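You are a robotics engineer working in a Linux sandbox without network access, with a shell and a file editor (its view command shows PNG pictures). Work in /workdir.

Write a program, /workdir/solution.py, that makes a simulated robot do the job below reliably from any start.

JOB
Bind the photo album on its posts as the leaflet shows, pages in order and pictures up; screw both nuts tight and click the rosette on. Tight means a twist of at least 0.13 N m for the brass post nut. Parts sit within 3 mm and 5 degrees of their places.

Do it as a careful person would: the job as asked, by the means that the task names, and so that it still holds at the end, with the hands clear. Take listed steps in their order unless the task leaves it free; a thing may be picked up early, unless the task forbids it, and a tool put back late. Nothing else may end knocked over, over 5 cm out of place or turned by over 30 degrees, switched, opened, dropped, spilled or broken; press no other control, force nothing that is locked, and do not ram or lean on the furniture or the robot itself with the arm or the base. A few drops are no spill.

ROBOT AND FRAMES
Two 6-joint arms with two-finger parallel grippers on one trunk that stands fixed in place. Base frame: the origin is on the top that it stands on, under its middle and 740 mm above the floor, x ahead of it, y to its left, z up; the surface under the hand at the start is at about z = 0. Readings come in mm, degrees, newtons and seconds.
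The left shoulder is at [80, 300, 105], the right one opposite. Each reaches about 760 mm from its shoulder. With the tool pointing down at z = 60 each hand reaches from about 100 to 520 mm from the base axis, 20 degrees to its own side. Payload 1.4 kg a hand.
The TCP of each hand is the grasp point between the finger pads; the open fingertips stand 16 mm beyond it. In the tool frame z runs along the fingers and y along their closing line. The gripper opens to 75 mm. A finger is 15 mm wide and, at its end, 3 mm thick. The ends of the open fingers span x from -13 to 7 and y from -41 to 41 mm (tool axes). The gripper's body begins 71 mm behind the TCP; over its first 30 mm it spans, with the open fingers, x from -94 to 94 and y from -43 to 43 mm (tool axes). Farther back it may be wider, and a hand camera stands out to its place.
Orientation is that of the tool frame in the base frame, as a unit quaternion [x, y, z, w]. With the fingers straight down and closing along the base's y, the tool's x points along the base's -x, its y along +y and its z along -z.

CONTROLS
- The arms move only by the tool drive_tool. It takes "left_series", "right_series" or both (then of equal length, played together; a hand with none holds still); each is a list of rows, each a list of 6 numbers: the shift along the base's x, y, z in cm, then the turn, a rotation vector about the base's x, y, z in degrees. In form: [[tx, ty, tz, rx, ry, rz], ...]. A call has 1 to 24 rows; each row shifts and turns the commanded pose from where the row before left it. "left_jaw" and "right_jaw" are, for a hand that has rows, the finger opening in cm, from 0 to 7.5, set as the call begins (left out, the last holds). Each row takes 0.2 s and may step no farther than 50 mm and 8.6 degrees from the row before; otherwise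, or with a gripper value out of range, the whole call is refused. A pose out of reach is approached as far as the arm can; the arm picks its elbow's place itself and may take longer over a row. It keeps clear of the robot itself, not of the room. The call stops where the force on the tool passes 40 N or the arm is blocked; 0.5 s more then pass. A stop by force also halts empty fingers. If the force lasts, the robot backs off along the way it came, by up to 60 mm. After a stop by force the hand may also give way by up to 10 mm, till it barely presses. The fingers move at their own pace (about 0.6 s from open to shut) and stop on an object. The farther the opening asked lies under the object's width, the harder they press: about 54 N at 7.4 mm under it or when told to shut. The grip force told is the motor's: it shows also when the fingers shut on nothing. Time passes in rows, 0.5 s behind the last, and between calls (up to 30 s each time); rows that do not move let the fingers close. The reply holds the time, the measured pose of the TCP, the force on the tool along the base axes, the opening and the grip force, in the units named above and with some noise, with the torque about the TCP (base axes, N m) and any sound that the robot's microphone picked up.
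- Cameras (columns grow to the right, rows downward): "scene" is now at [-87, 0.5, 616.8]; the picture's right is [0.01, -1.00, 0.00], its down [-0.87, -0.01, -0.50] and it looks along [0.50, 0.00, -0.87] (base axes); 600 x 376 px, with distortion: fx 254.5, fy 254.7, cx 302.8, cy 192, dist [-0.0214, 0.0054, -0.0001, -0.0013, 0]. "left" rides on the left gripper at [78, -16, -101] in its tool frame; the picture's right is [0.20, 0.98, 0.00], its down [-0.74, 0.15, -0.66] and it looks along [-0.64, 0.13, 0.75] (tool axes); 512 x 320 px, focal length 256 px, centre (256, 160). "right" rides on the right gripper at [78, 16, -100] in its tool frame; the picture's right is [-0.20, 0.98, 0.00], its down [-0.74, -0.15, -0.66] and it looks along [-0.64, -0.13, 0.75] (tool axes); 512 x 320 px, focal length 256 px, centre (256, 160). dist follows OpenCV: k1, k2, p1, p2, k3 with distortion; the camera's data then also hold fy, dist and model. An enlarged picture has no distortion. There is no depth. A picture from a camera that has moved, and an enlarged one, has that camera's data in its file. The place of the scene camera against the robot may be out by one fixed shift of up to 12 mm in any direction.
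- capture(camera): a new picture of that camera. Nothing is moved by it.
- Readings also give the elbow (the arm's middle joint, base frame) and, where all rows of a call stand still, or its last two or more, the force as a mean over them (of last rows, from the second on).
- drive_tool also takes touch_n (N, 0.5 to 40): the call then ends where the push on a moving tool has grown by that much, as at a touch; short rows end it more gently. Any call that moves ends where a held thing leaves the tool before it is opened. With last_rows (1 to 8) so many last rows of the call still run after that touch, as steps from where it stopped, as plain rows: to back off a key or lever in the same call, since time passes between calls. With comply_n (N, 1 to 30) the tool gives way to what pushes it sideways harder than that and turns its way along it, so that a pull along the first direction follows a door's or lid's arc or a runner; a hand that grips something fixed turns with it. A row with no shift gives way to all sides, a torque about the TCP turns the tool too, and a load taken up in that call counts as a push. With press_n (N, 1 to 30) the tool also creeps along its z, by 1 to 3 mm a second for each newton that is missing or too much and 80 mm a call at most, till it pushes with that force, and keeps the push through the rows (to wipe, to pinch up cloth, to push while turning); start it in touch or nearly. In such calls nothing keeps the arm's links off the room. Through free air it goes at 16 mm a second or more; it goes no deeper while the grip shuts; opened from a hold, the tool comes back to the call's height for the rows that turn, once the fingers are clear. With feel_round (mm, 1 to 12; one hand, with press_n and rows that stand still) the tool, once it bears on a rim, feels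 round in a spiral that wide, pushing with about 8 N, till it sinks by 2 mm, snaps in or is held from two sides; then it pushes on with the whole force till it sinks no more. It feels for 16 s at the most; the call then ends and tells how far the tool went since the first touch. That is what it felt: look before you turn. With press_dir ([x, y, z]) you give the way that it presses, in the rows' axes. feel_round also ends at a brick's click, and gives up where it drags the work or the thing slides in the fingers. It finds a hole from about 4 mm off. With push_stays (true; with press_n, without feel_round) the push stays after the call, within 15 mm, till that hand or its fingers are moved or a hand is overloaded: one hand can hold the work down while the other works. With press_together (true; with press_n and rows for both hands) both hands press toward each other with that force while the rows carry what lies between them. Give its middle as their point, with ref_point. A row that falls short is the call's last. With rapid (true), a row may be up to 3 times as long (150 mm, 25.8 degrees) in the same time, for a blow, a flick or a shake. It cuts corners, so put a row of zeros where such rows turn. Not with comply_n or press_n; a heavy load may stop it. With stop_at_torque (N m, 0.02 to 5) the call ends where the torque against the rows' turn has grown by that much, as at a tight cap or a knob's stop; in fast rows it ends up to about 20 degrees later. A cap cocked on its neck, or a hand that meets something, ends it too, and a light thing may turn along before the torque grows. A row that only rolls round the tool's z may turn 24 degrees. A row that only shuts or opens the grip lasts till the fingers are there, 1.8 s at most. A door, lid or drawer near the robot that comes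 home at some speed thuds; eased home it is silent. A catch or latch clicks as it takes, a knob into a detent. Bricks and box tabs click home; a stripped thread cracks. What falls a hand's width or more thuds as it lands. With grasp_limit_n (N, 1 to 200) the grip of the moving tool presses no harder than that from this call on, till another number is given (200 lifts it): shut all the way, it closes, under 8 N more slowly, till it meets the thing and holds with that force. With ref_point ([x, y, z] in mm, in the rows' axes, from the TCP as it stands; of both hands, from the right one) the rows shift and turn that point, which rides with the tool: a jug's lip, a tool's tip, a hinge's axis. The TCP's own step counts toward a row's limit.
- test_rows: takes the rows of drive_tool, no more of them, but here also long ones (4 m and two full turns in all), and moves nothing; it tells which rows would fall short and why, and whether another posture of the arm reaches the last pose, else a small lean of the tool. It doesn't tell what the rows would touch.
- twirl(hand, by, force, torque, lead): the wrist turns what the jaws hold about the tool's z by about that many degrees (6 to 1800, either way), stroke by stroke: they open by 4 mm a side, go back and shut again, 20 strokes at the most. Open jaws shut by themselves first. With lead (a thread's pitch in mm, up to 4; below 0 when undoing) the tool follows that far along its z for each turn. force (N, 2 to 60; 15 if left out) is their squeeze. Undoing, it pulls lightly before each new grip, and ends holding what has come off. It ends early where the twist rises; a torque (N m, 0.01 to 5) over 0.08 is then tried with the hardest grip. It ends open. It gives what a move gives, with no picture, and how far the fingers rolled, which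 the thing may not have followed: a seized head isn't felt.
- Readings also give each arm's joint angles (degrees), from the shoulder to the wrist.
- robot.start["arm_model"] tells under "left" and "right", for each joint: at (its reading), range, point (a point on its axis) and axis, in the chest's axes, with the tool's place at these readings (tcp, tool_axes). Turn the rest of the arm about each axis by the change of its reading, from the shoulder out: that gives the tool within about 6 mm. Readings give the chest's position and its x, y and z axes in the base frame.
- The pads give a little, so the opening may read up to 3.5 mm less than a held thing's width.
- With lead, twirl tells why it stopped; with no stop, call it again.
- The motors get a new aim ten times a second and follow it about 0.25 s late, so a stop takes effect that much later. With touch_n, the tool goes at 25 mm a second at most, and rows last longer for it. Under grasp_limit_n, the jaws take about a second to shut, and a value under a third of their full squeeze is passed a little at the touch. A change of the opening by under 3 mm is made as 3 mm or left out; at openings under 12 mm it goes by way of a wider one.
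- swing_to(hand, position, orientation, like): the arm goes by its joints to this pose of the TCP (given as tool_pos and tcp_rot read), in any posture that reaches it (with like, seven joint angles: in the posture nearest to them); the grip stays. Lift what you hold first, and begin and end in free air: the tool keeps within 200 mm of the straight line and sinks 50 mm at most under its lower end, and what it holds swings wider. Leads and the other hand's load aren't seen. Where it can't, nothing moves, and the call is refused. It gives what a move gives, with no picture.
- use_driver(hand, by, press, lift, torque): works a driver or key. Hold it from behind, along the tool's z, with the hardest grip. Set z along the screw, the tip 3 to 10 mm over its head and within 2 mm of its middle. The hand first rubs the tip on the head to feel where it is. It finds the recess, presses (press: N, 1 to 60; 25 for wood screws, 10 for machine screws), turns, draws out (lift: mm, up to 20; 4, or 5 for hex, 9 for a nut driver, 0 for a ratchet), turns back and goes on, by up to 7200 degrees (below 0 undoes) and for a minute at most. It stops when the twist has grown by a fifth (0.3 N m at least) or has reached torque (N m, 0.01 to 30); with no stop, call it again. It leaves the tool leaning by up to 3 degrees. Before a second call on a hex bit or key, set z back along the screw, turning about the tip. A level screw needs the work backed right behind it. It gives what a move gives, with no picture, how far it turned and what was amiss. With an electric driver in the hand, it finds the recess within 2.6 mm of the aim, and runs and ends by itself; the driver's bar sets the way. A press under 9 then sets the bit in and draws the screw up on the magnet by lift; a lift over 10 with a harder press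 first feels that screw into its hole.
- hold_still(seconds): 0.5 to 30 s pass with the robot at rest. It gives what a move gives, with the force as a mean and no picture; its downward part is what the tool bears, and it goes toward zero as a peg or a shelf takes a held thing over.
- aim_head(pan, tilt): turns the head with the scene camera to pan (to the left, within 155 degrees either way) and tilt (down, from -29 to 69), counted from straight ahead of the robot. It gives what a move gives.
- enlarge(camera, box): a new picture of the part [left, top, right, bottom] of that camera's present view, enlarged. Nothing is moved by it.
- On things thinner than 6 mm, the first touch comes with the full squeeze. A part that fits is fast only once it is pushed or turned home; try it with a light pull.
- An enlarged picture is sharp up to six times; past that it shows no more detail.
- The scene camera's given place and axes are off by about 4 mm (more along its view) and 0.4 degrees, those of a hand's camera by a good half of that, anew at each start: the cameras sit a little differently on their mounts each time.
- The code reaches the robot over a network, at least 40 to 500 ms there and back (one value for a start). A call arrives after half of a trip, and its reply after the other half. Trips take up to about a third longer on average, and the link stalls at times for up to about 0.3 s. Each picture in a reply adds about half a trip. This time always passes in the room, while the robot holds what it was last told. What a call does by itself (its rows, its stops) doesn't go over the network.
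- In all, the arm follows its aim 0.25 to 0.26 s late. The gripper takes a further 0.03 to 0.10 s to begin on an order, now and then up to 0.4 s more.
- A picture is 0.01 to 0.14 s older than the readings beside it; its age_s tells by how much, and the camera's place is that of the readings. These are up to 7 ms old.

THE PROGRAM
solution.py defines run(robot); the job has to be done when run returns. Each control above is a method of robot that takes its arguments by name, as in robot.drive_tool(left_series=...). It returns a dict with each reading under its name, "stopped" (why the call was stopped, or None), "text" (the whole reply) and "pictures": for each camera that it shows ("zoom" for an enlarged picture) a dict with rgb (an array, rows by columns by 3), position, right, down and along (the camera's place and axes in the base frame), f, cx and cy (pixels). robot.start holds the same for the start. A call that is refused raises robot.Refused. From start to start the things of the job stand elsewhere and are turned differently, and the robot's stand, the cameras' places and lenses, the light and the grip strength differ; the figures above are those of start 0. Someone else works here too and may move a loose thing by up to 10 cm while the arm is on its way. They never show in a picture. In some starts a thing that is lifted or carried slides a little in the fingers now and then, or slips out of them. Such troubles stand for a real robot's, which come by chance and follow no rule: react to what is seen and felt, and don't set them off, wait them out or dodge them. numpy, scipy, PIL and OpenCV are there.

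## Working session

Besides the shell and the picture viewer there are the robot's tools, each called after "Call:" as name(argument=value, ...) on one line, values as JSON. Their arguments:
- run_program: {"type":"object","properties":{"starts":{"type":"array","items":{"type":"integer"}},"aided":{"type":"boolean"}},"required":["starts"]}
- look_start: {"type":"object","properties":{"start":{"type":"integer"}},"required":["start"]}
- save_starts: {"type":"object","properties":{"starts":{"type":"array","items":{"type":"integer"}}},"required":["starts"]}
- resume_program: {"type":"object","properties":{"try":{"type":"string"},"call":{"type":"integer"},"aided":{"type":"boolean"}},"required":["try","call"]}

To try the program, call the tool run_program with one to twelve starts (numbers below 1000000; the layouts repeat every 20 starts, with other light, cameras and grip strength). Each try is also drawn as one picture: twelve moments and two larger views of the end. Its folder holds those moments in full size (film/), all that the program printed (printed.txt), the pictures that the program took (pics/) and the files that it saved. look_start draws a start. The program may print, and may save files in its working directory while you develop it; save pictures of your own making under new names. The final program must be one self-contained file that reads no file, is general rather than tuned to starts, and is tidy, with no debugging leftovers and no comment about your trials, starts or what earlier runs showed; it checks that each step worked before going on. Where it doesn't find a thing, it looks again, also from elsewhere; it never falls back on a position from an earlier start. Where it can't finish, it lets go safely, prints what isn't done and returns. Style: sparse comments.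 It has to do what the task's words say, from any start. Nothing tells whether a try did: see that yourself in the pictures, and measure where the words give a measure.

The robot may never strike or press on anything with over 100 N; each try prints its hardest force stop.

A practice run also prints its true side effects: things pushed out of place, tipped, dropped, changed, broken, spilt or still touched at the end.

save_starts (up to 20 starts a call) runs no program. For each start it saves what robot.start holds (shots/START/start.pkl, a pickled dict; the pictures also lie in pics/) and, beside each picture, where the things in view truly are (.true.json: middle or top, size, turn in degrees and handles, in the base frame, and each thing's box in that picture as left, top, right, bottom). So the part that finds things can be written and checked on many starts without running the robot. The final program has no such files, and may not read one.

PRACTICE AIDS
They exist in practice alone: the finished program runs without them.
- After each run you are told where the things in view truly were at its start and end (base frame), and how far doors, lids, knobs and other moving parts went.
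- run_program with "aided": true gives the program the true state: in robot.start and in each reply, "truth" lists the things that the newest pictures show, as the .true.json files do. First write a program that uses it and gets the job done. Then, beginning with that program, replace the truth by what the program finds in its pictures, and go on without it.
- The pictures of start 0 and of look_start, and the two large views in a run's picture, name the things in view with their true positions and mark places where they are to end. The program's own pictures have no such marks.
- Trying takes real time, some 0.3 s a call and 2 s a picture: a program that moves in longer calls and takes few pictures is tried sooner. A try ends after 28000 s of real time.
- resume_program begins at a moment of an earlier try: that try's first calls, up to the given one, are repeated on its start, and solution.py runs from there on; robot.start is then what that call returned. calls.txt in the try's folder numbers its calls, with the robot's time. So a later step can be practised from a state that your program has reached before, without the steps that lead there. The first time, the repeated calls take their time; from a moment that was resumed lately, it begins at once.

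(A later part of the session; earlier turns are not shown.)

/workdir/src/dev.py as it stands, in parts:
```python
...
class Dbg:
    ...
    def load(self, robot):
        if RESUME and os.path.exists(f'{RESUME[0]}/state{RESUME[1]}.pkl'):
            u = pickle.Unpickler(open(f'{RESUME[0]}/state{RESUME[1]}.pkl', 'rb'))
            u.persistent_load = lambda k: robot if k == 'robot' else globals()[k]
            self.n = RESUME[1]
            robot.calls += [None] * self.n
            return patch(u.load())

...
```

Call:
run_program(starts=[270,290,310,330])

```text
start 270: the program ran to its end; ended at 552 s after 382 calls; force stops 0; side effects: none; picture: runs/071_start270/film.png
truly, at the start (base frame, mm): blue album page middle [341.0, 482.0, 23.0], turned -90.0 degrees; brown spacer strip middle [255.0, 92.0, 21.0], turned -90.0 degrees; yellow album page middle [515.0, 92.0, 23.0], turned -90.0 degrees; brown spacer strip middle [305.0, 92.0, 21.0], turned -90.0 degrees; pink album page middle [515.0, 482.0, 23.0], turned -90.0 degrees; brown spacer strip middle [355.0, 92.0, 21.0], turned -90.0 degrees; green album page middle [254.0, 482.0, 23.0], turned -90.0 degrees; brown spacer strip middle [455.0, 287.0, 21.0], turned -90.0 degrees; orange album page middle [428.0, 92.0, 23.0], turned -90.0 degrees; brown spacer strip middle [505.0, 287.0, 21.0], turned -90.0 degrees; teal front cover middle [428.0, 482.0, 24.0], turned -90.0 degrees; brass post nut middle [74.0, 446.0, 7.0], turned -21.0 degrees; brass post nut middle [298.0, 345.0, 16.0], turned -178.0 degrees; red rosette stud middle [291.0, 289.0, 15.0], turned 30.0 degrees; iron chase middle [350.0, -317.0, 17.0], turned -90.0 degrees; green project board middle [380.0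, -317.0, 9.0], turned -90.0 degrees
truly, at the end (base frame, mm): blue album page middle [315.0, 282.0, 20.0], turned -93.0 degrees; brown spacer strip middle [255.0, 92.0, 21.0], turned -90.0 degrees; yellow album page middle [515.0, 92.0, 23.0], turned -90.0 degrees; brown spacer strip middle [305.0, 92.0, 21.0], turned -90.0 degrees; pink album page middle [515.0, 482.0, 23.0], turned -90.0 degrees; brown spacer strip middle [355.0, 92.0, 21.0], turned -90.0 degrees; green album page middle [254.0, 482.0, 23.0], turned -90.0 degrees; brown spacer strip middle [455.0, 287.0, 21.0], turned -90.0 degrees; orange album page middle [428.0, 92.0, 23.0], turned -90.0 degrees; brown spacer strip middle [505.0, 287.0, 21.0], turned -90.0 degrees; teal front cover middle [428.0, 482.0, 24.0], turned -90.0 degrees; brass post nut middle [298.0, 345.0, 16.0], turned -178.0 degrees; red rosette stud middle [291.0, 289.0, 15.0], turned 30.0 degrees; iron chase middle [350.0, -317.0, 17.0], turned -90.0 degrees; teal back cover middle [351.0, 286.0, 37.0], turned -90.0 degrees; green project board middle [380.0, -317.0, 9.0], turned -90.0 degrees
part, the spacer part, the green part, the spacer part, the orange part, the spacer part, the cover part, the first nut, the second nut, the rosette.
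 real 484s

start 290: the program ran to its end; ended at 1509 s after 1077 calls; force stops 0; side effects: none; picture: runs/071_start290/film.png
truly, at the start (base frame, mm): blue album page middle [341.0, 482.0, 23.0], turned -90.0 degrees; brown spacer strip middle [255.0, 92.0, 21.0], turned -90.0 degrees; yellow album page middle [515.0, 92.0, 23.0], turned -90.0 degrees; brown spacer strip middle [305.0, 92.0, 21.0], turned -90.0 degrees; pink album page middle [515.0, 482.0, 23.0], turned -90.0 degrees; brown spacer strip middle [355.0, 92.0, 21.0], turned -90.0 degrees; green album page middle [254.0, 482.0, 23.0], turned -90.0 degrees; brown spacer strip middle [455.0, 287.0, 21.0], turned -90.0 degrees; orange album page middle [428.0, 92.0, 23.0], turned -90.0 degrees; brown spacer strip middle [505.0, 287.0, 21.0], turned -90.0 degrees; teal front cover middle [428.0, 482.0, 24.0], turned -90.0 degrees; brass post nut middle [74.0, 446.0, 7.0], turned -21.0 degrees; brass post nut middle [298.0, 345.0, 16.0], turned -178.0 degrees; red rosette stud middle [291.0, 289.0, 15.0], turned 30.0 degrees; iron chase middle [350.0, -317.0, 17.0], turned -90.0 degrees; green project board middle [380.0, -317.0, 9.0], turned -90.0 degrees
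truly, at the end (base frame, mm): blue album page middle [350.0, 288.0, 17.0], turned -91.0 degrees; yellow album page middle [350.0, 289.0, 24.0], turned -90.0 degrees; pink album page middle [351.0, 289.0, 31.0], turned -90.0 degrees; green album page middle [350.0, 289.0, 38.0], turned -91.0 degrees; brown spacer strip middle [370.0, 288.0, 40.0], turned -90.0 degrees; orange album page middle [350.0, 289.0, 45.0], turned -91.0 degrees; brown spacer strip middle [370.0, 289.0, 47.0], turned -91.0 degrees; teal front cover middle [351.0, 289.0, 54.0], turned -90.0 degrees; brass post nut middle [370.0, 338.0, 61.0], turned 73.0 degrees; brass post nut middle [370.0, 238.0, 61.0], turned 12.0 degrees; red rosette stud middle [343.0, 289.0, 60.0], turned -78.0 degrees; iron chase middle [350.0, -317.0, 17.0], turned -90.0 degrees; teal back cover middle [350.0, 288.0, 37.0], turned -90.0 degrees; green project board middle [380.0, -317.0, 9.0], turned -90.0 degrees; grey project board middle [380.0, 288.0, 10.0], turned -90.0 degrees; wooden spacing bar middle [485.0, -317.0, 23.0], turned -90.0 degrees
 16.5]
[1070 1494s 2393r]    slid [-0.68 -1.97 -0.02]
[1070 1494s 2393r] depth [-0.16 -0.02 -5.63] (49, 0.64) [49, 49, 49, 49] []
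The album is bound.
 real 2400s

start 310: the program ran to its end; ended at 1198 s after 1000 calls; force stops 0; side effects: none; picture: runs/071_start310/film.png
truly, at the start (base frame, mm): blue album page middle [341.0, 482.0, 23.0], turned -90.0 degrees; brown spacer strip middle [255.0, 92.0, 21.0], turned -90.0 degrees; yellow album page middle [515.0, 92.0, 23.0], turned -90.0 degrees; brown spacer strip middle [305.0, 92.0, 21.0], turned -90.0 degrees; pink album page middle [515.0, 482.0, 23.0], turned -90.0 degrees; brown spacer strip middle [355.0, 92.0, 21.0], turned -90.0 degrees; green album page middle [254.0, 482.0, 23.0], turned -90.0 degrees; brown spacer strip middle [455.0, 287.0, 21.0], turned -90.0 degrees; orange album page middle [428.0, 92.0, 23.0], turned -90.0 degrees; brown spacer strip middle [505.0, 287.0, 21.0], turned -90.0 degrees; teal front cover middle [428.0, 482.0, 24.0], turned -90.0 degrees; brass post nut middle [74.0, 446.0, 7.0], turned -21.0 degrees; brass post nut middle [298.0, 345.0, 16.0], turned -178.0 degrees; red rosette stud middle [291.0, 289.0, 15.0], turned 30.0 degrees; iron chase middle [350.0, -317.0, 17.0], turned -90.0 degrees; green project board middle [380.0, -317.0, 9.0], turned -90.0 degrees
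truly, at the end (base frame, mm): blue album page middle [351.0, 288.0, 17.0], turned -90.0 degrees; yellow album page middle [351.0, 288.0, 24.0], turned -90.0 degrees; pink album page middle [350.0, 288.0, 31.0], turned -90.0 degrees; green album page middle [351.0, 288.0, 38.0], turned -90.0 degrees; brown spacer strip middle [370.0, 288.0, 40.0], turned -90.0 degrees; orange album page middle [351.0, 288.0, 45.0], turned -90.0 degrees; brown spacer strip middle [370.0, 288.0, 47.0], turned -90.0 degrees; teal front cover middle [351.0, 289.0, 54.0], turned -90.0 degrees; brass post nut middle [371.0, 338.0, 61.0], turned 67.0 degrees; brass post nut middle [370.0, 238.0, 61.0], turned 17.0 degrees; red rosette stud middle [343.0, 289.0, 60.0], turned -75.0 degrees; iron chase middle [350.0, -317.0, 17.0], turned -90.0 degrees; teal back cover middle [350.0, 288.0, 37.0], turned -90.0 degrees; green project board middle [380.0, -317.0, 9.0], turned -90.0 degrees; grey project board middle [380.0, 287.0, 10.0], turned -90.0 degrees; wooden spacing bar middle [485.0, -317.0, 23.0], turned -90.0 degrees
.2 19.2]
[992 1184s 1739r]    slid [-0.98 -1.89 -0.02]
[992 1184s 1739r] depth [-0.26  0.01 -5.61] (48, 0.63) [48, 48, 48, 48] []
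The album is bound.
 real 1746s

start 330: the program ran to its end; ended at 1635 s after 1077 calls; force stops 0; side effects: none; picture: runs/071_start330/film.png
truly, at the start (base frame, mm): blue album page middle [341.0, 482.0, 23.0], turned -90.0 degrees; brown spacer strip middle [255.0, 92.0, 21.0], turned -90.0 degrees; yellow album page middle [515.0, 92.0, 23.0], turned -90.0 degrees; brown spacer strip middle [305.0, 92.0, 21.0], turned -90.0 degrees; pink album page middle [515.0, 482.0, 23.0], turned -90.0 degrees; brown spacer strip middle [355.0, 92.0, 21.0], turned -90.0 degrees; green album page middle [254.0, 482.0, 23.0], turned -90.0 degrees; brown spacer strip middle [455.0, 287.0, 21.0], turned -90.0 degrees; orange album page middle [428.0, 92.0, 23.0], turned -90.0 degrees; brown spacer strip middle [505.0, 287.0, 21.0], turned -90.0 degrees; teal front cover middle [428.0, 482.0, 24.0], turned -90.0 degrees; brass post nut middle [74.0, 446.0, 7.0], turned -21.0 degrees; brass post nut middle [298.0, 345.0, 16.0], turned -178.0 degrees; red rosette stud middle [291.0, 289.0, 15.0], turned 30.0 degrees; iron chase middle [350.0, -317.0, 17.0], turned -90.0 degrees; green project board middle [380.0, -317.0, 9.0], turned -90.0 degrees
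truly, at the end (base frame, mm): blue album page middle [351.0, 288.0, 17.0], turned -90.0 degrees; yellow album page middle [350.0, 288.0, 24.0], turned -91.0 degrees; pink album page middle [350.0, 288.0, 31.0], turned -90.0 degrees; green album page middle [351.0, 289.0, 38.0], turned -90.0 degrees; brown spacer strip middle [371.0, 287.0, 40.0], turned -90.0 degrees; orange album page middle [350.0, 289.0, 45.0], turned -90.0 degrees; brown spacer strip middle [371.0, 288.0, 47.0], turned -90.0 degrees; teal front cover middle [350.0, 288.0, 54.0], turned -90.0 degrees; brass post nut middle [371.0, 338.0, 61.0], turned 72.0 degrees; brass post nut middle [370.0, 238.0, 61.0], turned 16.0 degrees; red rosette stud middle [342.0, 288.0, 60.0], turned -79.0 degrees; iron chase middle [350.0, -317.0, 17.0], turned -90.0 degrees; teal back cover middle [350.0, 288.0, 37.0], turned -91.0 degrees; green project board middle [380.0, -317.0, 9.0], turned -90.0 degrees; grey project board middle [380.0, 288.0, 10.0], turned -90.0 degrees; wooden spacing bar middle [485.0, -317.0, 23.0], turned -90.0 degrees
 13. ]
[1069 1617s 2783r]    slid [-0.28 -0.2  -0.  ]
[1069 1617s 2783r] depth [-0.17  0.   -5.66] (48, 0.63) [48, 48, 48, 48] []
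The album is bound.
 real 2791s
```

```bash
cd /workdir && wc -l runs/071_start270/log.txt && grep -v "^\[.*confirm\|brass" runs/071_start270/log.txt | cut -c1-230 | sed -n 1,135p
```

```text
493 runs/071_start270/log.txt
[0 0s 0r] SAVED 0
[48 47s 55r] astray blue [339.43 481.13  19.  ] 0.22 0.0 []
[53 47s 62r] astray green [252.23 480.55  19.  ] 0.29 0.0 []
[53 47s 65r] head [-0.01  0.01 -6.21 -0.25 -0.61  0.  ] cast [ 0.01 -0.01]
[53 47s 65r] cover [427.02 481.69  18.98] 0.08
[53 47s 65r] orange [427.95  90.46  19.01] 0.16
[53 47s 65r] pink [514.32 482.01  19.01] 0.1
[53 47s 65r] spacer [254.43  89.67  19.  ] 0.17
[53 47s 65r] spacer [304.49  89.75  19.  ] 0.16
[53 47s 65r] spacer [354.69  90.01  19.  ] 0.15
[53 47s 65r] spacer [454.45 286.04  19.01] 0.15
[53 47s 65r] spacer [504.68 286.32  19.01] 0.14
[53 47s 65r] yellow [515.11  90.99  19.01] 0.13
[53 47s 65r] back [348.66 285.7    9.  ] 0.18
[53 47s 65r] posts [348.66 285.7    9.  ] 0.18
[53 47s 65r] SAVED 53
[55 47s 68r]    axis [-0.78 -0.63  0.  ] [318.61 309.61 276.92]
[55 47s 68r]    axis [-0.78 -0.63  0.  ] [318.39 308.41 276.83]
[55 47s 68r]    round rosette [288.78 286.44  16.27] [-0. -0.  1.] (56, 0.95) 304.77
[57 47s 71r]    axis [ 0.28  0.2  -0.94] [197.07 176.17 190.36]
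[57 47s 73r]    axis [ 0.22  0.27 -0.94] [196.73 178.58 190.39]
[57 47s 73r]    round nut [298.21 344.65  16.09] [0. 0. 1.] (72, 0.79) 183.33
[59 47s 75r] SAVED 59
[61 72s 79r] locate left 9 (392, 0.81)
[61 72s 79r] cam left miss [-4.58  1.92  2.59 -0.38 -2.82  2.57] sd [0.56 0.32 0.62]
[63 76s 81r] locate left 0 (467, 0.83)
[63 76s 81r] cam left miss [ 0.89 -2.15 -1.45 -0.02 -0.2   0.1 ] sd [0.35 0.47 0.63]
[65 80s 83r] locate left 0 (599, 0.75)
[65 80s 83r] cam left miss [-2.01  2.28  0.41 -0.12  0.01 -0.37] sd [0.28 0.61 0.43]
[67 84s 86r] locate left 0 (358, 0.74)
[67 84s 86r] cam left miss [-0.15 -0.87 -0.31 -0.31 -0.07  0.07] sd [0.68 0.56 0.45]
[69 88s 88r] locate left 0 (418, 0.69)
[69 88s 88r] cam left miss [ 0.12  0.38  0.8   0.11 -0.22 -0.23] sd [0.45 0.39 0.65]
[69 88s 88r] fingers left [-2.46  3.67 -0.45  3.53]
[69 88s 88r] errors left [-0.73 -0.58  0.04 -2.36 -1.42  1.78] [-11.24   0.14  -0.67] [-4.51  0.01  2.9 ] [ 3.61 -0.63 -2.06] cast [0.01 0.01]
[69 88s 88r] SAVED 69
[72 97s 93r] locate right 9 (489, 0.8)
[72 97s 93r] cam right miss [ 3.31  2.74 -3.   -1.15 -2.51  0.49] sd [0.58 0.49 0.46]
[74 100s 95r] locate right 0 (222, 0.73)
[74 100s 95r] cam right miss [ 0.88 -1.92 -0.46 -0.11  0.06 -0.19] sd [0.83 0.4  1.74]
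[76 104s 97r] locate right 0 (486, 0.77)
[76 104s 97r] cam right miss [-1.33  0.15 -1.07 -0.18 -0.07  0.3 ] sd [0.39 0.61 0.72]
[78 108s 101r] locate right 0 (455, 0.65)
[78 108s 101r] cam right miss [ 1.08 -0.2   0.88  0.   -0.2  -0.12] sd [0.41 0.59 0.71]
[80 111s 103r] locate right 0 (639, 0.77)
[80 111s 103r] cam right miss [-0.58  1.36  0.42  0.07  0.04  0.06] sd [0.42 0.27 0.32]
[80 111s 103r] fingers right [-2.13  1.9   0.67  1.94]
[80 111s 103r] errors right [ 0.63 -0.54  0.99 -1.22  2.4  -0.19] [-0.88  2.29 -0.43] [-5.12 -0.72  4.77] [ 4.85 -0.69 -1.83] cast [ 0.01 -0.01]
[80 111s 103r] SAVED 80
[80 111s 103r] grips blue left -7.41 [-0.   -1.75 12.5 ] -90.0 0.0 75
[83 116s 106r] locate right 0 (590, 0.69)
[83 116s 106r] cam right miss [-1.05  0.36 -0.66 -0.19  0.    0.21] sd [0.38 0.46 0.51]
[85 120s 108r] locate left 0 (161, 0.51)
[85 120s 108r] cam left miss [ 1.42 -0.86  0.52  0.08  1.02 -0.01] sd [0.84 0.88 0.43]
[85 120s 108r] refind blue [0.98 0.29 1.71 0.03 0.09 0.18] (171, 0.82) [1.0]
[87 122s 110r] locate left 0 (161, 0.67)
[87 122s 110r] cam left miss [-0.64 -0.22  0.19 -0.16  0.28 -0.04] sd [0.58 0.73 0.54]
[87 122s 110r] refind blue [ 0.39 -0.69 -0.15 -0.05 -0.01  0.03] (207, 0.78) [0.87, 1.0]
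[89 126s 111r] at grip [ 0.05  0.01 -0.09  0.13  0.12 -0.05] [-3.  -0.7  0.8]
[90 128s 113r] gripped blue 55.3 [2.8 2.5 4.4]
[94 133s 118r] in hand [-0.59 -0.44  0.49 -0.03 -0.6  -0.14] (180, 0.71) 55.3
[96 133s 120r] posts [348.67 285.14   9.  ] 0.37 [(29, 1.0), (28, 0.9)] top [ 0.06  0.53  0.23 -0.1   0.96 -0.21] [(182, 0.76), (117, 0.75)]
[99 137s 124r]    track [-0.28 -1.49 -0.79  0.06  0.65 -0.06] [(316, 0.99), (298, 0.91)] sd [0.08 0.12 0.09 0.05 0.13 0.07]
[99 137s 124r] miss [-3.02 -1.95 15.45 -2.52 -1.96 15.4 ] 1.02 [2.6 0.8 0.7] sent -56.0 floor -38.77 
[102 140s 127r]    track [ 0.62 -1.03 -0.04  0.04  0.03 -0.12] [(304, 0.99), (291, 0.91)] sd [0.09 0.13 0.1  0.06 0.13 0.07]
[102 140s 127r] miss [ 0.02  0.05  6.47 -0.1   0.05  6.65] 0.18 [ 1.5 -0.9  0.4] sent -56.0 floor -38.77 
[105 144s 130r]    track [ 3.81  2.7  -5.23 -0.05 -0.51  0.05] [(294, 0.97), (91, 0.28)] sd [0.12 0.14 0.13 0.07 0.2  0.12]
[108 146s 133r]    track [ 3.93  2.74 -5.41 -0.06 -0.51  0.06] [(291, 0.96), (93, 0.29)] sd [0.13 0.14 0.13 0.08 0.21 0.12]
[108 146s 133r] miss [ 3.31  2.07 -3.81  3.22  2.07 -3.75] 0.52 [ 2.3 -0.2  0. ] sent -56.0 floor -38.77 
[111 149s 136r]    track [ 0.45  0.95  0.15 -0.01 -0.14  0.07] [(290, 0.96), (88, 0.29)] sd [0.13 0.14 0.13 0.08 0.21 0.12]
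[114 152s 138r]    track [ 0.44  0.91  0.06  0.01 -0.15  0.08] [(289, 0.96), (89, 0.29)] sd [0.13 0.14 0.13 0.08 0.21 0.12]
[114 152s 138r] miss [ 1.97  1.5  -3.38  2.03  1.5  -3.32] 0.68 [ 1.6  0.3 -0.8] sent -56.0 floor -38.77 
[117 155s 141r]    track [-0.02 -0.21 -0.08  0.04 -0.03 -0.03] [(296, 0.96), (89, 0.29)] sd [0.13 0.14 0.13 0.08 0.2  0.12]
[120 157s 144r]    track [ 0.01 -0.21 -0.01  0.05  0.02 -0.01] [(296, 0.97), (93, 0.3)] sd [0.12 0.14 0.13 0.08 0.2  0.12]
[120 157s 144r] miss [ 0.04  0.12 -3.1  -0.19  0.12 -2.82] 0.18 [ 0.9 -0.1 -0.1] sent -56.0 floor -38.77 
[123 160s 149r]    track [ 0.    0.08  0.98 -0.19 -0.63  0.12] [(294, 0.97), (88, 0.29)] sd [0.13 0.14 0.14 0.08 0.21 0.12]
[126 163s 155r]    track [-0.15  0.01  1.04 -0.12 -0.6   0.13] [(292, 0.97), (89, 0.29)] sd [0.12 0.14 0.13 0.08 0.2  0.11]
[126 163s 155r] miss [-0.38 -0.41 -5.03 -0.84 -0.41 -5.12] 0.76 [1.8 0.9 8.2] sent -8.96 floor -38.77 CAUGHT
[129 166s 159r]    track [ 0.18 -1.27 -0.15  0.09  0.03 -0.19] [(296, 0.97), (91, 0.29)] sd [0.13 0.14 0.13 0.08 0.2  0.12]
[132 169s 162r]    track [ 0.08 -1.26 -0.02  0.13  0.04 -0.14] [(296, 0.97), (90, 0.29)] sd [0.13 0.14 0.13 0.08 0.2  0.12]
[132 169s 162r] miss [ 1.02 -0.35 -1.12  0.52 -0.35 -1.23] 0.24 [-2.1 -1.1 -0.8] sent -56.0 floor -38.77 
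[135 176s 170r]    track [-0.45  0.23  0.12  0.13  0.04  0.14] [(290, 0.95), (90, 0.3)] sd [0.12 0.14 0.13 0.08 0.2  0.12]
[138 179s 175r]    track [-0.49  0.15  0.25  0.11  0.03  0.14] [(291, 0.95), (90, 0.3)] sd [0.12 0.14 0.13 0.08 0.2  0.11]
[138 179s 175r] miss [-1.4  -0.6  -4.44 -1.46 -0.6  -4.46] 0.2 [ 1.2 -0.4  6.2] sent -7.17 floor -38.77 CAUGHT
[141 182s 180r]    track [ 0.01  0.04  0.05 -0.06 -0.01 -0.01] [(294, 0.96), (92, 0.3)] sd [0.13 0.14 0.13 0.08 0.2  0.12]
[144 185s 183r]    track [-0.03  0.02  0.21 -0.06 -0.02 -0.01] [(293, 0.96), (90, 0.29)] sd [0.13 0.14 0.13 0.08 0.2  0.12]
[144 185s 183r] miss [ 1.19 -0.4  -0.18  1.16 -0.4  -0.18] 0.11 [-1.4 -0.7 -1.4] sent -56.0 floor -38.77 
[147 192s 191r]    track [-0.35  0.01  0.19  0.1   0.07  0.01] [(296, 0.96), (91, 0.3)] sd [0.12 0.14 0.13 0.08 0.2  0.11]
[150 194s 196r]    track [-0.35 -0.04  0.25  0.09  0.08  0.01] [(296, 0.96), (91, 0.3)] sd [0.12 0.14 0.13 0.08 0.2  0.12]
[150 194s 196r] miss [-1.09 -0.11 -4.03 -1.13 -0.11 -3.99] 0.26 [ 0.3 -0.8  5.8] sent -6.18 floor -38.77 
[153 202s 209r]    track [-0.29  0.93  1.91 -0.99 -0.09  0.4 ] [(161, 0.54), (60, 0.21)] sd [0.29 0.29 0.38 0.19 0.38 0.17]
[153 202s 209r] miss [ -1.65   0.19 -13.77  -1.8    0.16 -15.99] 1.27 [0.8 0.2 1. ] sent -16.0 floor -38.77 
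[154 205s 214r]    reply left stopped in row 2 (left hand): the held thing left the tool; the commanded pose is now the measured one {'stopped in row 2 (left hand)': 'the held thing left the tool; the commanded pose is now the mea
[156 205s 216r]    track [ 2.14  0.11 -8.1  -1.01  9.17 -1.18] [(48, 0.14), (29, 0.1)] sd [0.47 0.69 0.68 0.36 0.44 0.4 ]
[159 208s 221r]    track [ 1.74  0.3  -7.47 -0.94  9.4  -1.14] [(48, 0.14), (26, 0.09)] sd [0.68 0.79 1.03 0.5  0.54 0.47]
[162 211s 227r]    track [ 0.87  2.32 -6.12 -0.02 10.03 -0.32] [(46, 0.13), (33, 0.11)] sd [0.93 1.02 1.43 0.97 0.6  0.76]
Trouble with the blue part: the blue part is not seen in the fingers.
[163 213s 229r] TROUBLE all last):
  File "solution.py", line 2042, in work
    step(*arguments)
    ~~~~^^^^^^^^^^^^
  File "solution.py", line 1482, in add
    self.thread(arm, arm.load)
    ~~~~~~~~~~~^^^^^^^^^^^^^^^
  File "solution.py", line 1413, in thread
    self.insert(arm, thing)
    ~~~~~~~~~~~^^^^^^^^^^^^
  File "solution.py", line 1369, in insert
    self.track(arm, thing, abs(stride) > 8)
    ~~~~~~~~~~^^^^^^^^^^^^^^^^^^^^^^^^^^^^^
  File "solution.py", line 1357, in track
    raise Trouble(f'the {thing.kind} part is not seen in the fingers')
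<run_path>.Trouble: the blue part is not seen in the fingers

[170 228s 243r] SAVED 170
[174 239s 248r] locate right 0 (551, 0.68)
[174 239s 248r] cam right miss [-0.57  0.36 -0.09 -0.09 -0.13  0.15] sd [0.4  0.54 0.5 ]
[176 239s 250r] hanging 0.0 [-0.1  -0.8  -0.16 -0.16  4.47 -0.33] [(55, 0.12), (72, 0.23)]
[176 239s 250r] hanging 6.0 [-0.59 -2.15  3.05  0.24  9.56  0.03] [(54, 0.11), (70, 0.22)]
[176 239s 250r] hanging 12.0 [ 1.07 -0.53  9.5  -2.55  1.88  0.03] [(0, 0.0), (16, 0.05)]
[176 239s 250r] hanging 18.0 [-0.39  0.19 17.75  2.1   3.07 -0.2 ] [(11, 0.02), (5, 0.02)]
[176 239s 250r] hanging 24.0 [ 0.44  0.12 27.18  1.38  2.83 -0.14] [(18, 0.04), (0, 0.0)]
[176 239s 250r] hanging 30.0 [ 0.1  -0.01 30.47  5.38  4.36 -0.49] [(79, 0.16), (3, 0.01)]
[176 239s 250r] hanging 36.0 [-0.14  0.06 35.23  5.93 -4.11 -0.58] [(80, 0.16), (9, 0.03)]
[176 239s 250r] hanging 42.0 [-0.84  0.18 42.16  0.97 -7.64  0.11] [(14, 0.03), (10, 0.03)]
[176 239s 250r] hanging 48.0 [ 0.22 -0.1  47.23 -0.85  1.16 -0.05] [(0, 0.0), (16, 0.05)]
[191 256s 266r] astray cover [427.03 481.52  19.  ] 0.4 0.0 []
[209 278s 285r] astray cover [427.02 481.53  19.  ] -0.22 0.0 []
[210 278s 288r] astray green [252.28 480.53  19.  ] 0.29 0.0 []
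Trouble with the blue part: no blue part is to be seen.
[210 278s 290r] TROUBLE Traceback (most recent call last):
  File "solution.py", line 2042, in work
    step(*arguments)
    ~~~~^^^^^^^^^^^^
  File "solution.py", line 1481, in add
```

```bash
cd /workdir && cat replay.py; cat /tmp/base.py; python3 - <<'E'
import pickle, numpy as np
np.set_printoptions(suppress=True, precision=3, linewidth=200)
c=pickle.load(open('runs/071_start270/rec.pkl','rb'))
for i in range(93,125):
    n,kw,r=c[i]
    s=''
    if n=='enlarge':
        p=r['pictures']['zoom']; s=f"{kw} pos {p['position']} along {np.array(p['along'])} f {p['f']:.1f} c {p['cx']:.1f} {p['cy']:.1f}"
    else:
        s=f"R {r.get('right_tool_pos')} {r.get('right_joint angles')} L {r.get('left_tool_pos')}"
    print(i,n,s)
E
```

```text
"""replay.py RUNDIR [upto] [old] [from=STATE_RUNDIR:N]"""
import sys,pickle,os,shutil
run=sys.argv[1];d=f'/workdir/runs/{run}'
src=open(d+'/solution.py' if 'old' in sys.argv else '/workdir/solution.py').read()
G={'__name__':'sol'};exec(compile(src,'solution.py','exec'),G)
old=pickle.load(open(d+'/rec.pkl','rb'))
nums=[int(a) for a in sys.argv[2:] if a.isdigit()]
fr=[a[5:] for a in sys.argv if a.startswith('from=')]
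if fr:
    r,_,n=fr[0].rpartition(':');G['RESUME']=(f'/workdir/runs/{r or run}',int(n))
elif 'old' not in sys.argv: G['RESUME']=None
shutil.rmtree('/tmp/ov',ignore_errors=True);os.makedirs('/tmp/ov')
G['DBG'].draw='/tmp/ov'
class R:
    class Refused(Exception):pass
    def __getattr__(s,n): raise SystemExit('end of record')
G['_run'](G['Recorder'](R(),old,min([len(old)-1]+nums)))
import sys,pickle,os,shutil,json,glob
import numpy as np
from PIL import Image
G={'__name__':'sol'};exec(compile(open('/workdir/solution.py').read(),'solution.py','exec'),G)
globals().update({k:v for k,v in G.items() if not k.startswith('__')})
def pic(f):
    p=json.load(open(f[:-3]+'json'));p['rgb']=np.array(Image.open(f).convert('RGB'));return p
def state(f,robot=None):
    u=pickle.Unpickler(open(f'/workdir/runs/{f}.pkl','rb'))
    u.persistent_load=lambda k: robot if k=='robot' else G[k]
    return u.load()
93 drive_tool R [279.4, 48.5, 166.2] [55.2, 21.0, 0.0, 70.7, 66.7, 77.9, -21.4] L [348.9, 433.6, 97.4]
94 capture R None None L None
95 enlarge {'camera': 'scene', 'box': [173, 138, 273, 200]} pos [-81.9  16.5 623.9] along [ 0.562  0.119 -0.818] f 1942.0 c 778.0 326.2
96 enlarge {'camera': 'right', 'box': [186, 101, 330, 191]} pos [244.6 -59.9 226. ] along [ 0.275  0.862 -0.425] f 909.8 c 248.9 209.8
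97 drive_tool R [279.4, 48.5, 166.3] [55.2, 20.9, 0.0, 70.7, 66.7, 77.9, -21.4] L [346.8, 286.1, 87.8]
98 enlarge {'camera': 'scene', 'box': [170, 127, 270, 189]} pos [-81.9  16.5 623.9] along [ 0.562  0.119 -0.818] f 1940.3 c 795.8 391.7
99 enlarge {'camera': 'right', 'box': [211, 141, 310, 203]} pos [244.6 -59.9 226. ] along [ 0.275  0.862 -0.425] f 1320.7 c 232.8 98.1
100 drive_tool R [279.4, 48.5, 166.3] [55.2, 20.9, 0.0, 70.7, 66.7, 77.9, -21.4] L [348.8, 288.9, 78.5]
101 enlarge {'camera': 'scene', 'box': [171, 129, 271, 191]} pos [-81.9  16.5 623.9] along [ 0.562  0.119 -0.818] f 1940.3 c 789.8 379.8
102 enlarge {'camera': 'right', 'box': [208, 134, 310, 198]} pos [244.6 -60.  226.1] along [ 0.275  0.862 -0.425] f 1279.4 c 241.0 130.0
103 drive_tool R [279.8, 50.1, 168.0] [55.2, 21.1, 0.0, 70.1, 66.8, 77.9, -21.2] L [348.3, 288.2, 73.3]
104 enlarge {'camera': 'scene', 'box': [172, 130, 272, 193]} pos [-81.9  16.5 623.9] along [ 0.562  0.119 -0.818] f 1936.8 c 782.7 370.5
105 enlarge {'camera': 'right', 'box': [207, 130, 310, 195]} pos [244.7 -58.8 227.1] along [ 0.278  0.863 -0.421] f 1259.7 c 243.7 147.7
106 hold_still R [279.9, 50.2, 168.1] [55.2, 21.1, 0.0, 70.1, 66.8, 78.0, -21.2] L [348.2, 288.2, 73.3]
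107 enlarge {'camera': 'scene', 'box': [172, 130, 272, 193]} pos [-81.9  16.5 623.9] along [ 0.562  0.119 -0.818] f 1936.8 c 782.7 370.5
108 enlarge {'camera': 'right', 'box': [206, 128, 311, 193]} pos [244.7 -58.7 227.1] along [ 0.278  0.863 -0.421] f 1247.7 c 243.8 157.6
109 drive_tool R [279.9, 50.3, 168.2] [55.2, 21.1, 0.0, 70.1, 66.8, 78.0, -21.2] L [346.5, 286.8, 73.5]
110 enlarge {'camera': 'scene', 'box': [172, 131, 272, 194]} pos [-81.9  16.5 623.9] along [ 0.562  0.119 -0.818] f 1936.8 c 782.7 364.6
111 enlarge {'camera': 'right', 'box': [205, 125, 310, 191]} pos [244.8 -58.6 227.2] along [ 0.278  0.863 -0.421] f 1240.7 c 248.7 169.7
112 hold_still R [280.0, 50.3, 168.2] [55.2, 21.2, 0.0, 70.1, 66.8, 78.0, -21.2] L [346.5, 286.8, 73.6]
113 enlarge {'camera': 'scene', 'box': [172, 131, 272, 194]} pos [-81.9  16.5 623.9] along [ 0.562  0.119 -0.818] f 1936.8 c 782.7 364.6
114 enlarge {'camera': 'right', 'box': [205, 125, 310, 191]} pos [244.8 -58.6 227.2] along [ 0.278  0.863 -0.421] f 1240.7 c 248.7 169.7
115 drive_tool R [280.0, 50.4, 168.2] [55.2, 21.2, 0.0, 70.1, 66.8, 78.0, -21.2] L [344.6, 285.6, 74.5]
116 enlarge {'camera': 'scene', 'box': [172, 131, 272, 194]} pos [-81.9  16.5 623.9] along [ 0.562  0.119 -0.818] f 1936.8 c 782.7 364.6
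117 enlarge {'camera': 'right', 'box': [206, 125, 311, 191]} pos [244.8 -58.6 227.2] along [ 0.278  0.863 -0.421] f 1240.7 c 243.9 169.7
118 hold_still R [280.0, 50.4, 168.1] [55.2, 21.2, 0.0, 70.0, 66.8, 78.0, -21.2] L [344.5, 285.6, 74.4]
119 enlarge {'camera': 'scene', 'box': [172, 132, 272, 194]} pos [-81.9  16.5 623.9] along [ 0.562  0.119 -0.818] f 1942.0 c 784.0 362.1
120 enlarge {'camera': 'right', 'box': [206, 125, 311, 191]} pos [244.8 -58.5 227.1] along [ 0.278  0.863 -0.421] f 1240.7 c 243.9 169.7
121 drive_tool R [280.0, 50.4, 168.1] [55.2, 21.2, 0.0, 70.0, 66.8, 78.0, -21.2] L [343.8, 285.1, 70.9]
122 enlarge {'camera': 'scene', 'box': [173, 133, 273, 195]} pos [-82.   16.5 623.9] along [ 0.562  0.119 -0.818] f 1942.0 c 778.0 356.1
123 enlarge {'camera': 'right', 'box': [205, 122, 312, 189]} pos [244.8 -58.5 227.1] along [ 0.278  0.863 -0.421] f 1222.1 c 244.1 181.5
124 hold_still R [280.0, 50.4, 168.1] [55.2, 21.2, 0.0, 70.0, 66.8, 78.0, -21.2] L [344.1, 285.0, 70.9]
```

```bash
cd /workdir && cat src/7_fit.py
```

```text
SNUG, TIGHT, FIRM = 0.1, 0.13, 0.28
ENTERED = 1.8


class Binder(Handler):
    """Screws the nuts down and clicks the rosette on. Places 0 and 1 are the posts, place 2 is the stud."""

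    def target(self, k):
        if k < 2:
            return carry(self.posts.T, (*POSTS[k], POST_TOP))
        return carry(self.stack[-1].T, (*STUD, thickness('cover') + STUD_HEIGHT))

    def over(self, k, yaw, height):
        """The upright tool pose that has the held part's underside that high over a post or the stud."""
        R = pointing(yaw)
        return shift(*(self.target(k) + height * UP - carry(R, self.hold[:3, 3]))) @ R

    def anchor(self, arm, others=()):
        """Corrects a hand's pose by its own view of the cover; gives the view, or None."""
        cover = self.stack[-1]
        view = arm.look(np.vstack([around(cover, 3), carry(arm.T, block((-25, 25), (-25, 25), (0, 25)))]))
        for nut in self.fitted:
            view.hide(nut.points(), 2)
        clear = view.clear.copy()
        if arm.load:
            view.hide(Thing(arm.load.kind, arm.T @ self.hold).points(), 4)
        fit = Fit([view], [cover, *others], {view.camera: spread((3, 3, 2), 0.3)}, (5, 2, 1, 1))
        view.clear = clear
        DBG.log('   anchor', between(arm.T @ arm.seat(), view.camera.T) * DEG, fit.count())  #dbg
        if not fit.holds(hits=45, share=0.27):
            return None
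        arm.fix = view.camera.T @ inv(arm.T @ arm.seat()) @ arm.fix
        return view

    def from_side(self, arm, points):
        view = self.other(arm).look(points, 6)
        view.camera = self.eye
        arm.mask(view)
        return view

    def askew(self, views, thing, hits):
        """Whether the held part's outlines fit much better if it is tipped in the fingers."""
        for azimuth in range(0, 360, 60):
            trial = round_part(thing.kind, middle(thing), (spin(z=azimuth) @ spin(y=20))[:3, 2])
            if Fit(views, [trial], {trial: spread(2, 6)}).count()[0] > 1.4 * max(hits, 30) and lean(trial.T) > 12:
                return True
        return False

    def fit_held(self, views, thing, reach):
        """Fits the held part; if that goes badly, also from other depths in the first view."""
        first, ray, found = thing.T, unit(middle(thing) - views[0].camera.p), []
        for depth in (0, -4, 4, -8):
            thing.T = shift(*ray * depth) @ first
            fit = Fit(views, [thing], {thing: spread(2, 2 if thing.kind == 'nut' else 0.3)}, (reach, 2, 1, 1))
            found.append((fit.count()[0], thing.T, fit))
            if fit.holds(share=0.45):
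                break
        _, thing.T, fit = max(found, key=lambda f: f[0])
        return fit

    def track_round(self, arm, thing, k):
        """Measures the held part against the album with both hands' cameras."""
        for reach in (2.5, 4, 6):
            own, point = self.anchor(arm), self.target(k)
            thing.T = arm.T @ self.hold
            if own is not None:
                side = self.from_side(arm, np.vstack([around(thing, 12), point]))
                side.hide(point + lathe([(3, 0), (3, -12)], n=8), 1)
                fit = self.fit_held([own, side], thing, reach)
                DBG.log('   track', between(arm.T @ self.hold, thing.T) * DEG, fit.count(thing, own), fit.count(thing, side), 'in hand', carry(inv(arm.T), middle(thing)), 'miss', thing.p - point, 'lean', lean(thing.T), arm.force)  #dbg
                if not fit.holds(share=0.45) and self.askew([own, side], thing, fit.count()[0]):
                    raise Trouble(f'the {thing.kind} is askew in the fingers')
                if all(fit.holds(thing, view, 8, 0.25) for view in (own, side)):
                    self.hold = inv(arm.T) @ thing.T
                    return thing.p - point
            arm.rest()
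        raise Trouble(f'the {thing.kind} is not seen in the fingers')

    def aside(self, arm, yaw):
        """A pose to wait at, out of the watching cameras' way."""
        T = shift(*self.target(2)[:2] + (0, 170 * arm.sign), HOVER)
        poses = [arm.within_reach(T @ pointing(yaw + a)) for a in (0, 20, 40, 60)]
        return max(poses, key=lambda P: min(2.5, arm.room(arm.solve(P))))

    def put_on(self, arm, thing, k, depth):
        """Lines the held part up over a post or the stud and slides it on that far; where it catches, it sways.
        Once it has entered it is not lifted again, as the album would come along."""
        yaw = max((-105, -90, -120, -135, -75),
                  key=lambda a: min(4, *(arm.room(arm.solve(self.over(k, a, h))) for h in (0, 16))))
        arm.travel(self.aside(arm, yaw))
        self.watch(self.other(arm))
        self.sight_posts(arm)
        arm.travel(hover(self.over(k, yaw, 0)))
        self.placer, aim, catches = arm, np.inf, 0
        for i in range(25):
            miss = self.track_round(arm, thing, k)
            off, z, lag = np.linalg.norm(miss[:2]), miss[2], max(0, arm.T[2, 3] - aim)
            caught, on, last = lag > 2, z < -ENTERED, i == 24 or catches > 7
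            DBG.log('   lag', lag, 'CAUGHT' * int(caught))  #dbg
            if z < -depth or (on and last):
                return
            if last:
                break
            push = on or (z < 4 and off < (2 if z < 1 else 0.7 + 0.04 * i))
            goal, gain = self.over(k, yaw, min(z, 1) - 3.5 - caught if push else 2.5), 0.5 if push else 0.8
            d = between(arm.T, goal) * [gain, gain, 1, 1, 1, 0] + np.r_[0, 0, lag * caught, 0, 0, 0]
            aim, catches = goal[2, 3] if push else np.inf, catches + caught
            if push and caught:
                arm.sway(d, 1.8, catches)
            else:
                arm.slide(d, pace=4)
        raise Trouble(f'the {thing.kind} does not go on')

    def at_post(self, arm, k, yaw):
        """The tool pose that has the pads on a nut on post k, leaning outward if the arm's reach asks for that."""
        top = self.target(k)
        across = np.cross(unit((top - arm.pivots[0]) * [1, 1, 0]), UP)
        for angle in np.radians(np.arange(0, 10, 0.5)):
            T = pose(top, turn(across * angle)) @ pointing(yaw) @ shift(2, 0, -11.5 if k < 2 else -14)
            if arm.room(arm.solve(T)) > 2.5:
                break
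        return T

    def arc(self, arm, k, end, step):
        start = end + (heading(arm.T) - end) % 360 - 180
        start -= 360 * round((start - arm.bearing(self.target(k))) / 360)
        return [self.at_post(arm, k, yaw) for yaw in np.linspace(start, end, int(abs(end - start) / step) + 2)]

    def depth(self, arm, thing, k):
        """How far a part's underside is below the tip of its post or stud, gauged by the cover; 0 if it isn't there."""
        tip = self.target(k)
        view = self.from_side(arm, tip + block(*[(-25, 25)] * 3))
        view.camera, clear = Thing('camera', self.eye.T), view.clear.copy()
        for j in range(k + 1):
            view.hide(self.target(j) + lathe([(16, -11), (16, 12)]))
        Fit([view], [self.stack[-1]], {view.camera: spread((3, 3, 0.05), 0.01)}, (4, 2, 1))
        DBG.log('   slid', view.camera.p - self.eye.p)  #dbg
        view.clear = clear
        play, across = spread((0.3, 0.3, 3), 0.2), unit(np.cross(UP, tip - view.camera.p))
        play[:3, :3] += 4 * np.outer(across, across)
        found = []
        for down in (3, 5.5, 8, 10.5):
            thing.T = pose(tip - down * UP, thing.T[:3, :3])
            found.append((Fit([view], [thing], {thing: play}, (5, 2, 1)).count(), thing.T))
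        (hits, share), thing.T = max(found, key=lambda f: f[0])
        DBG.log('depth', thing.p - tip, (hits, share), [f[0][0] for f in found], DBG.truth(self.robot, thing.kind))  #dbg
        return (tip[2] - thing.p[2]) * (hits >= 20 and share >= 0.27)

    def regrip(self, arm, nut, k, yaw, squeeze, look=False):
        arm.trace(self.arc(arm, k, yaw, 23), rapid=True)
        for _ in range(2):
            if look:
                self.anchor(arm, [nut])
            if apart(arm.T, self.at_post(arm, k, yaw))[0] > 1.5:
                arm.move(self.at_post(arm, k, yaw), within=1.5)
            arm.jaw(0, grasp_limit_n=squeeze)
            DBG.log('regrip', between(self.at_post(arm, k, yaw), arm.T) * DEG, arm.gap, arm.force)  #dbg
            if abs(arm.gap + 1 - 2 * RADIUS['nut']) < 3:
                return
            arm.jaw(40)
            look = True
        raise Trouble('the fingers do not find the nut on its post')

    def wind(self, arm, k, yaw, torque, drop):
        """Turns the gripped nut clockwise to that yaw or till the twist reaches the torque, and lets go."""
        fast = torque <= SNUG
        poses = self.arc(arm, k, yaw, 15 if fast else 3)
        poses = [shift(z=-drop * i / len(poses)) @ T for i, T in enumerate(poses)]
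        stop = arm.trace(poses, catch_up=False, rapid=fast, stop_at_torque=torque)['stopped'] or ''
        DBG.log('wind', torque, stop[:60], heading(arm.T) % 360 - 180, between(poses[-1], arm.T)[:3], arm.gap, arm.force, arm.twist)  #dbg
        arm.jaw(40)
        return stop

    def tighten(self, arm, nut, k):
        """Short pulls under the hardest grip, till two of them meet the torque. A weak grip slips before FIRM."""
        ahead, met = arm.bearing(self.target(k)), 0
        for torque in (FIRM,) * 5 + (TIGHT + 0.05,) * 3:
            self.regrip(arm, nut, k, ahead + 70, 200, True)
            met += 'torque' in self.wind(arm, k, ahead + 40, torque, 0)
            if met == 2:
                return True
        return False

    def screw(self, arm, nut, k):
        """Runs a nut down in long strokes under a light grip and tightens it."""
        ahead, drop = arm.bearing(self.target(k)), 1.0
        arm.jaw(40)
        for stroke in range(32):
            self.regrip(arm, nut, k, ahead + 95, 25, stroke == 0)
            if self.wind(arm, k, ahead - 95, SNUG, drop) and self.tighten(arm, nut, k):
                break
            if stroke % 3 == 2:
                drop = 3.0 if 0 < self.depth(arm, nut, k) < 7 else 1.0
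        else:
            raise Trouble('a nut does not come tight')
        arm.move(arm.within_reach(shift(z=24) @ arm.T))
        if self.depth(arm, nut, k) < 9:
            raise Trouble('a nut is tight but not down on the cover')

    def resume(self, arm, kind, k):
        """The part that an earlier go has left on a post or the stud, with the open fingers round it; or None."""
        yaw = arm.bearing(self.target(k)) - 60
        arm.travel(self.aside(arm, yaw), 45)
        self.watch(self.other(arm))
        self.sight_posts(arm)
        thing = Thing(kind, np.eye(4))
        if self.depth(arm, thing, k) < (2 if k < 2 else 4):
            return None
        T = self.at_post(arm, k, yaw)
        arm.travel(arm.above(T))
        self.anchor(arm, [thing])
        arm.move(T, within=1.5)
        return thing

    def mount(self, kind, k):
        """Gets a round part on its post or stud with the nearer arm, and leaves the hand there."""
        arm = self.nearer(self.posts)
        thing = self.resume(arm, kind, k) if self.placer and not arm.load else None
        if thing is None:
            thing = arm.load or self.fetch(kind, arm)
            DBG.save(self)  #dbg
            self.put_on(arm, thing, k, 5 if k < 2 else 3.5)
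        return arm, thing

    def fit_nut(self, k):
        arm, nut = self.mount('nut', k)
        self.screw(arm, nut, k)
        self.fitted.append(nut)

    def click_on(self):
        """Presses the rosette on its stud a little harder each time, till it snaps."""
        arm, rosette = self.mount('rosette', 2)
        if not (arm.load or arm.grip(rosette, 2 * RADIUS['rosette'])):
            raise Trouble('the fingers do not find the rosette on its stud')
        aim = arm.T[2, 3]
        for _ in range(16):
            reply, aim = arm.slide(np.r_[0, 0, -2, 0, 0, 0], pace=2), aim - 2
            DBG.log('press', arm.T[:3, 3], lean(arm.T), arm.force)  #dbg
            snapped = 'snap' in str(reply.get('heard'))
            if snapped or reply['stopped'] or arm.force[2] > 34:
                break
        if not reply['stopped']:
            arm.slide(np.r_[0, 0, max(0, arm.T[2, 3] - aim - 3), 0, 0, 0], pace=4)
        arm.release()
        arm.slide(np.r_[0, 0, 25, 0, 0, 0])
        if self.depth(arm, rosette, 2) < (4.5 if snapped else 6.1):
            raise Trouble('the rosette has not clicked on')
        self.fitted.append(rosette)

    def engaged(self, arm):
        """Whether the part in a hand is on the posts or the stud, so that a pull would lift the album."""
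        if not arm.load:
            return False
        thing = Thing(arm.load.kind, arm.T @ self.hold)
        miss = self.misses(thing) if thing.kind in LEAFLET else thing.p[None] - self.target(len(self.fitted))
        return np.linalg.norm(miss[:, :2], axis=1).max() < 4 and miss[:, 2].max() < -ENTERED

    def lift_clear(self, arm):
        arm.rest()
        if self.engaged(arm) or (not arm.load and arm.gap < 60):
            arm.release()
        arm.rise()

    def fold_away(self, arm):
        if arm.load:
            arm.put_back()
            self.placer = None
        arm.park()

    def recover(self, keep):
        """Gets both hands clear. Unless it is to be kept for another go, a held part goes back to where it lay."""
        album = self.posts.p if self.posts else 0
        arms = sorted(self.arms, key=lambda a: (bool(a.load), -np.linalg.norm(a.T[:3, 3] - album)))
        for action, arm in product((self.lift_clear, self.fold_away), arms):
            try:
                if action == self.lift_clear or not (keep and arm.load):
                    action(arm)
            except Exception as trouble:
                print(f'While clearing the {arm.side} hand: {trouble}.')

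    def work(self):
        steps = [('finding the album', self.survey), ('finding the small parts', self.scan)]
        steps += [(f'calibrating the {arm.side} arm', self.calibrate, arm) for arm in self.arms]
        steps += [(f'the {kind} part', self.add, kind) for kind in LEAFLET]
        steps += [('the first nut', self.fit_nut, 0), ('the second nut', self.fit_nut, 1)]
        steps += [('the rosette', self.click_on)]
        failures = 0
        while self.done < len(steps) and failures < 6:
            DBG.save(self)  #dbg
            name, step, *arguments = steps[self.done]
            try:
                step(*arguments)
                self.done, failures, self.disturbed, self.placer = self.done + 1, 0, False, None
            except Exception as trouble:
                print(f'Trouble with {name}: {trouble}.')
                DBG.log('TROUBLE', traceback.format_exc()[-600:])  #dbg
                failures, self.disturbed = failures + 1, True
                self.recover(keep=failures % 2)
        self.recover(keep=False)
        undone = ', '.join(step[0] for step in steps[self.done:])
        print(f'Not done: {undone}.' if undone else 'The album is bound.')
```

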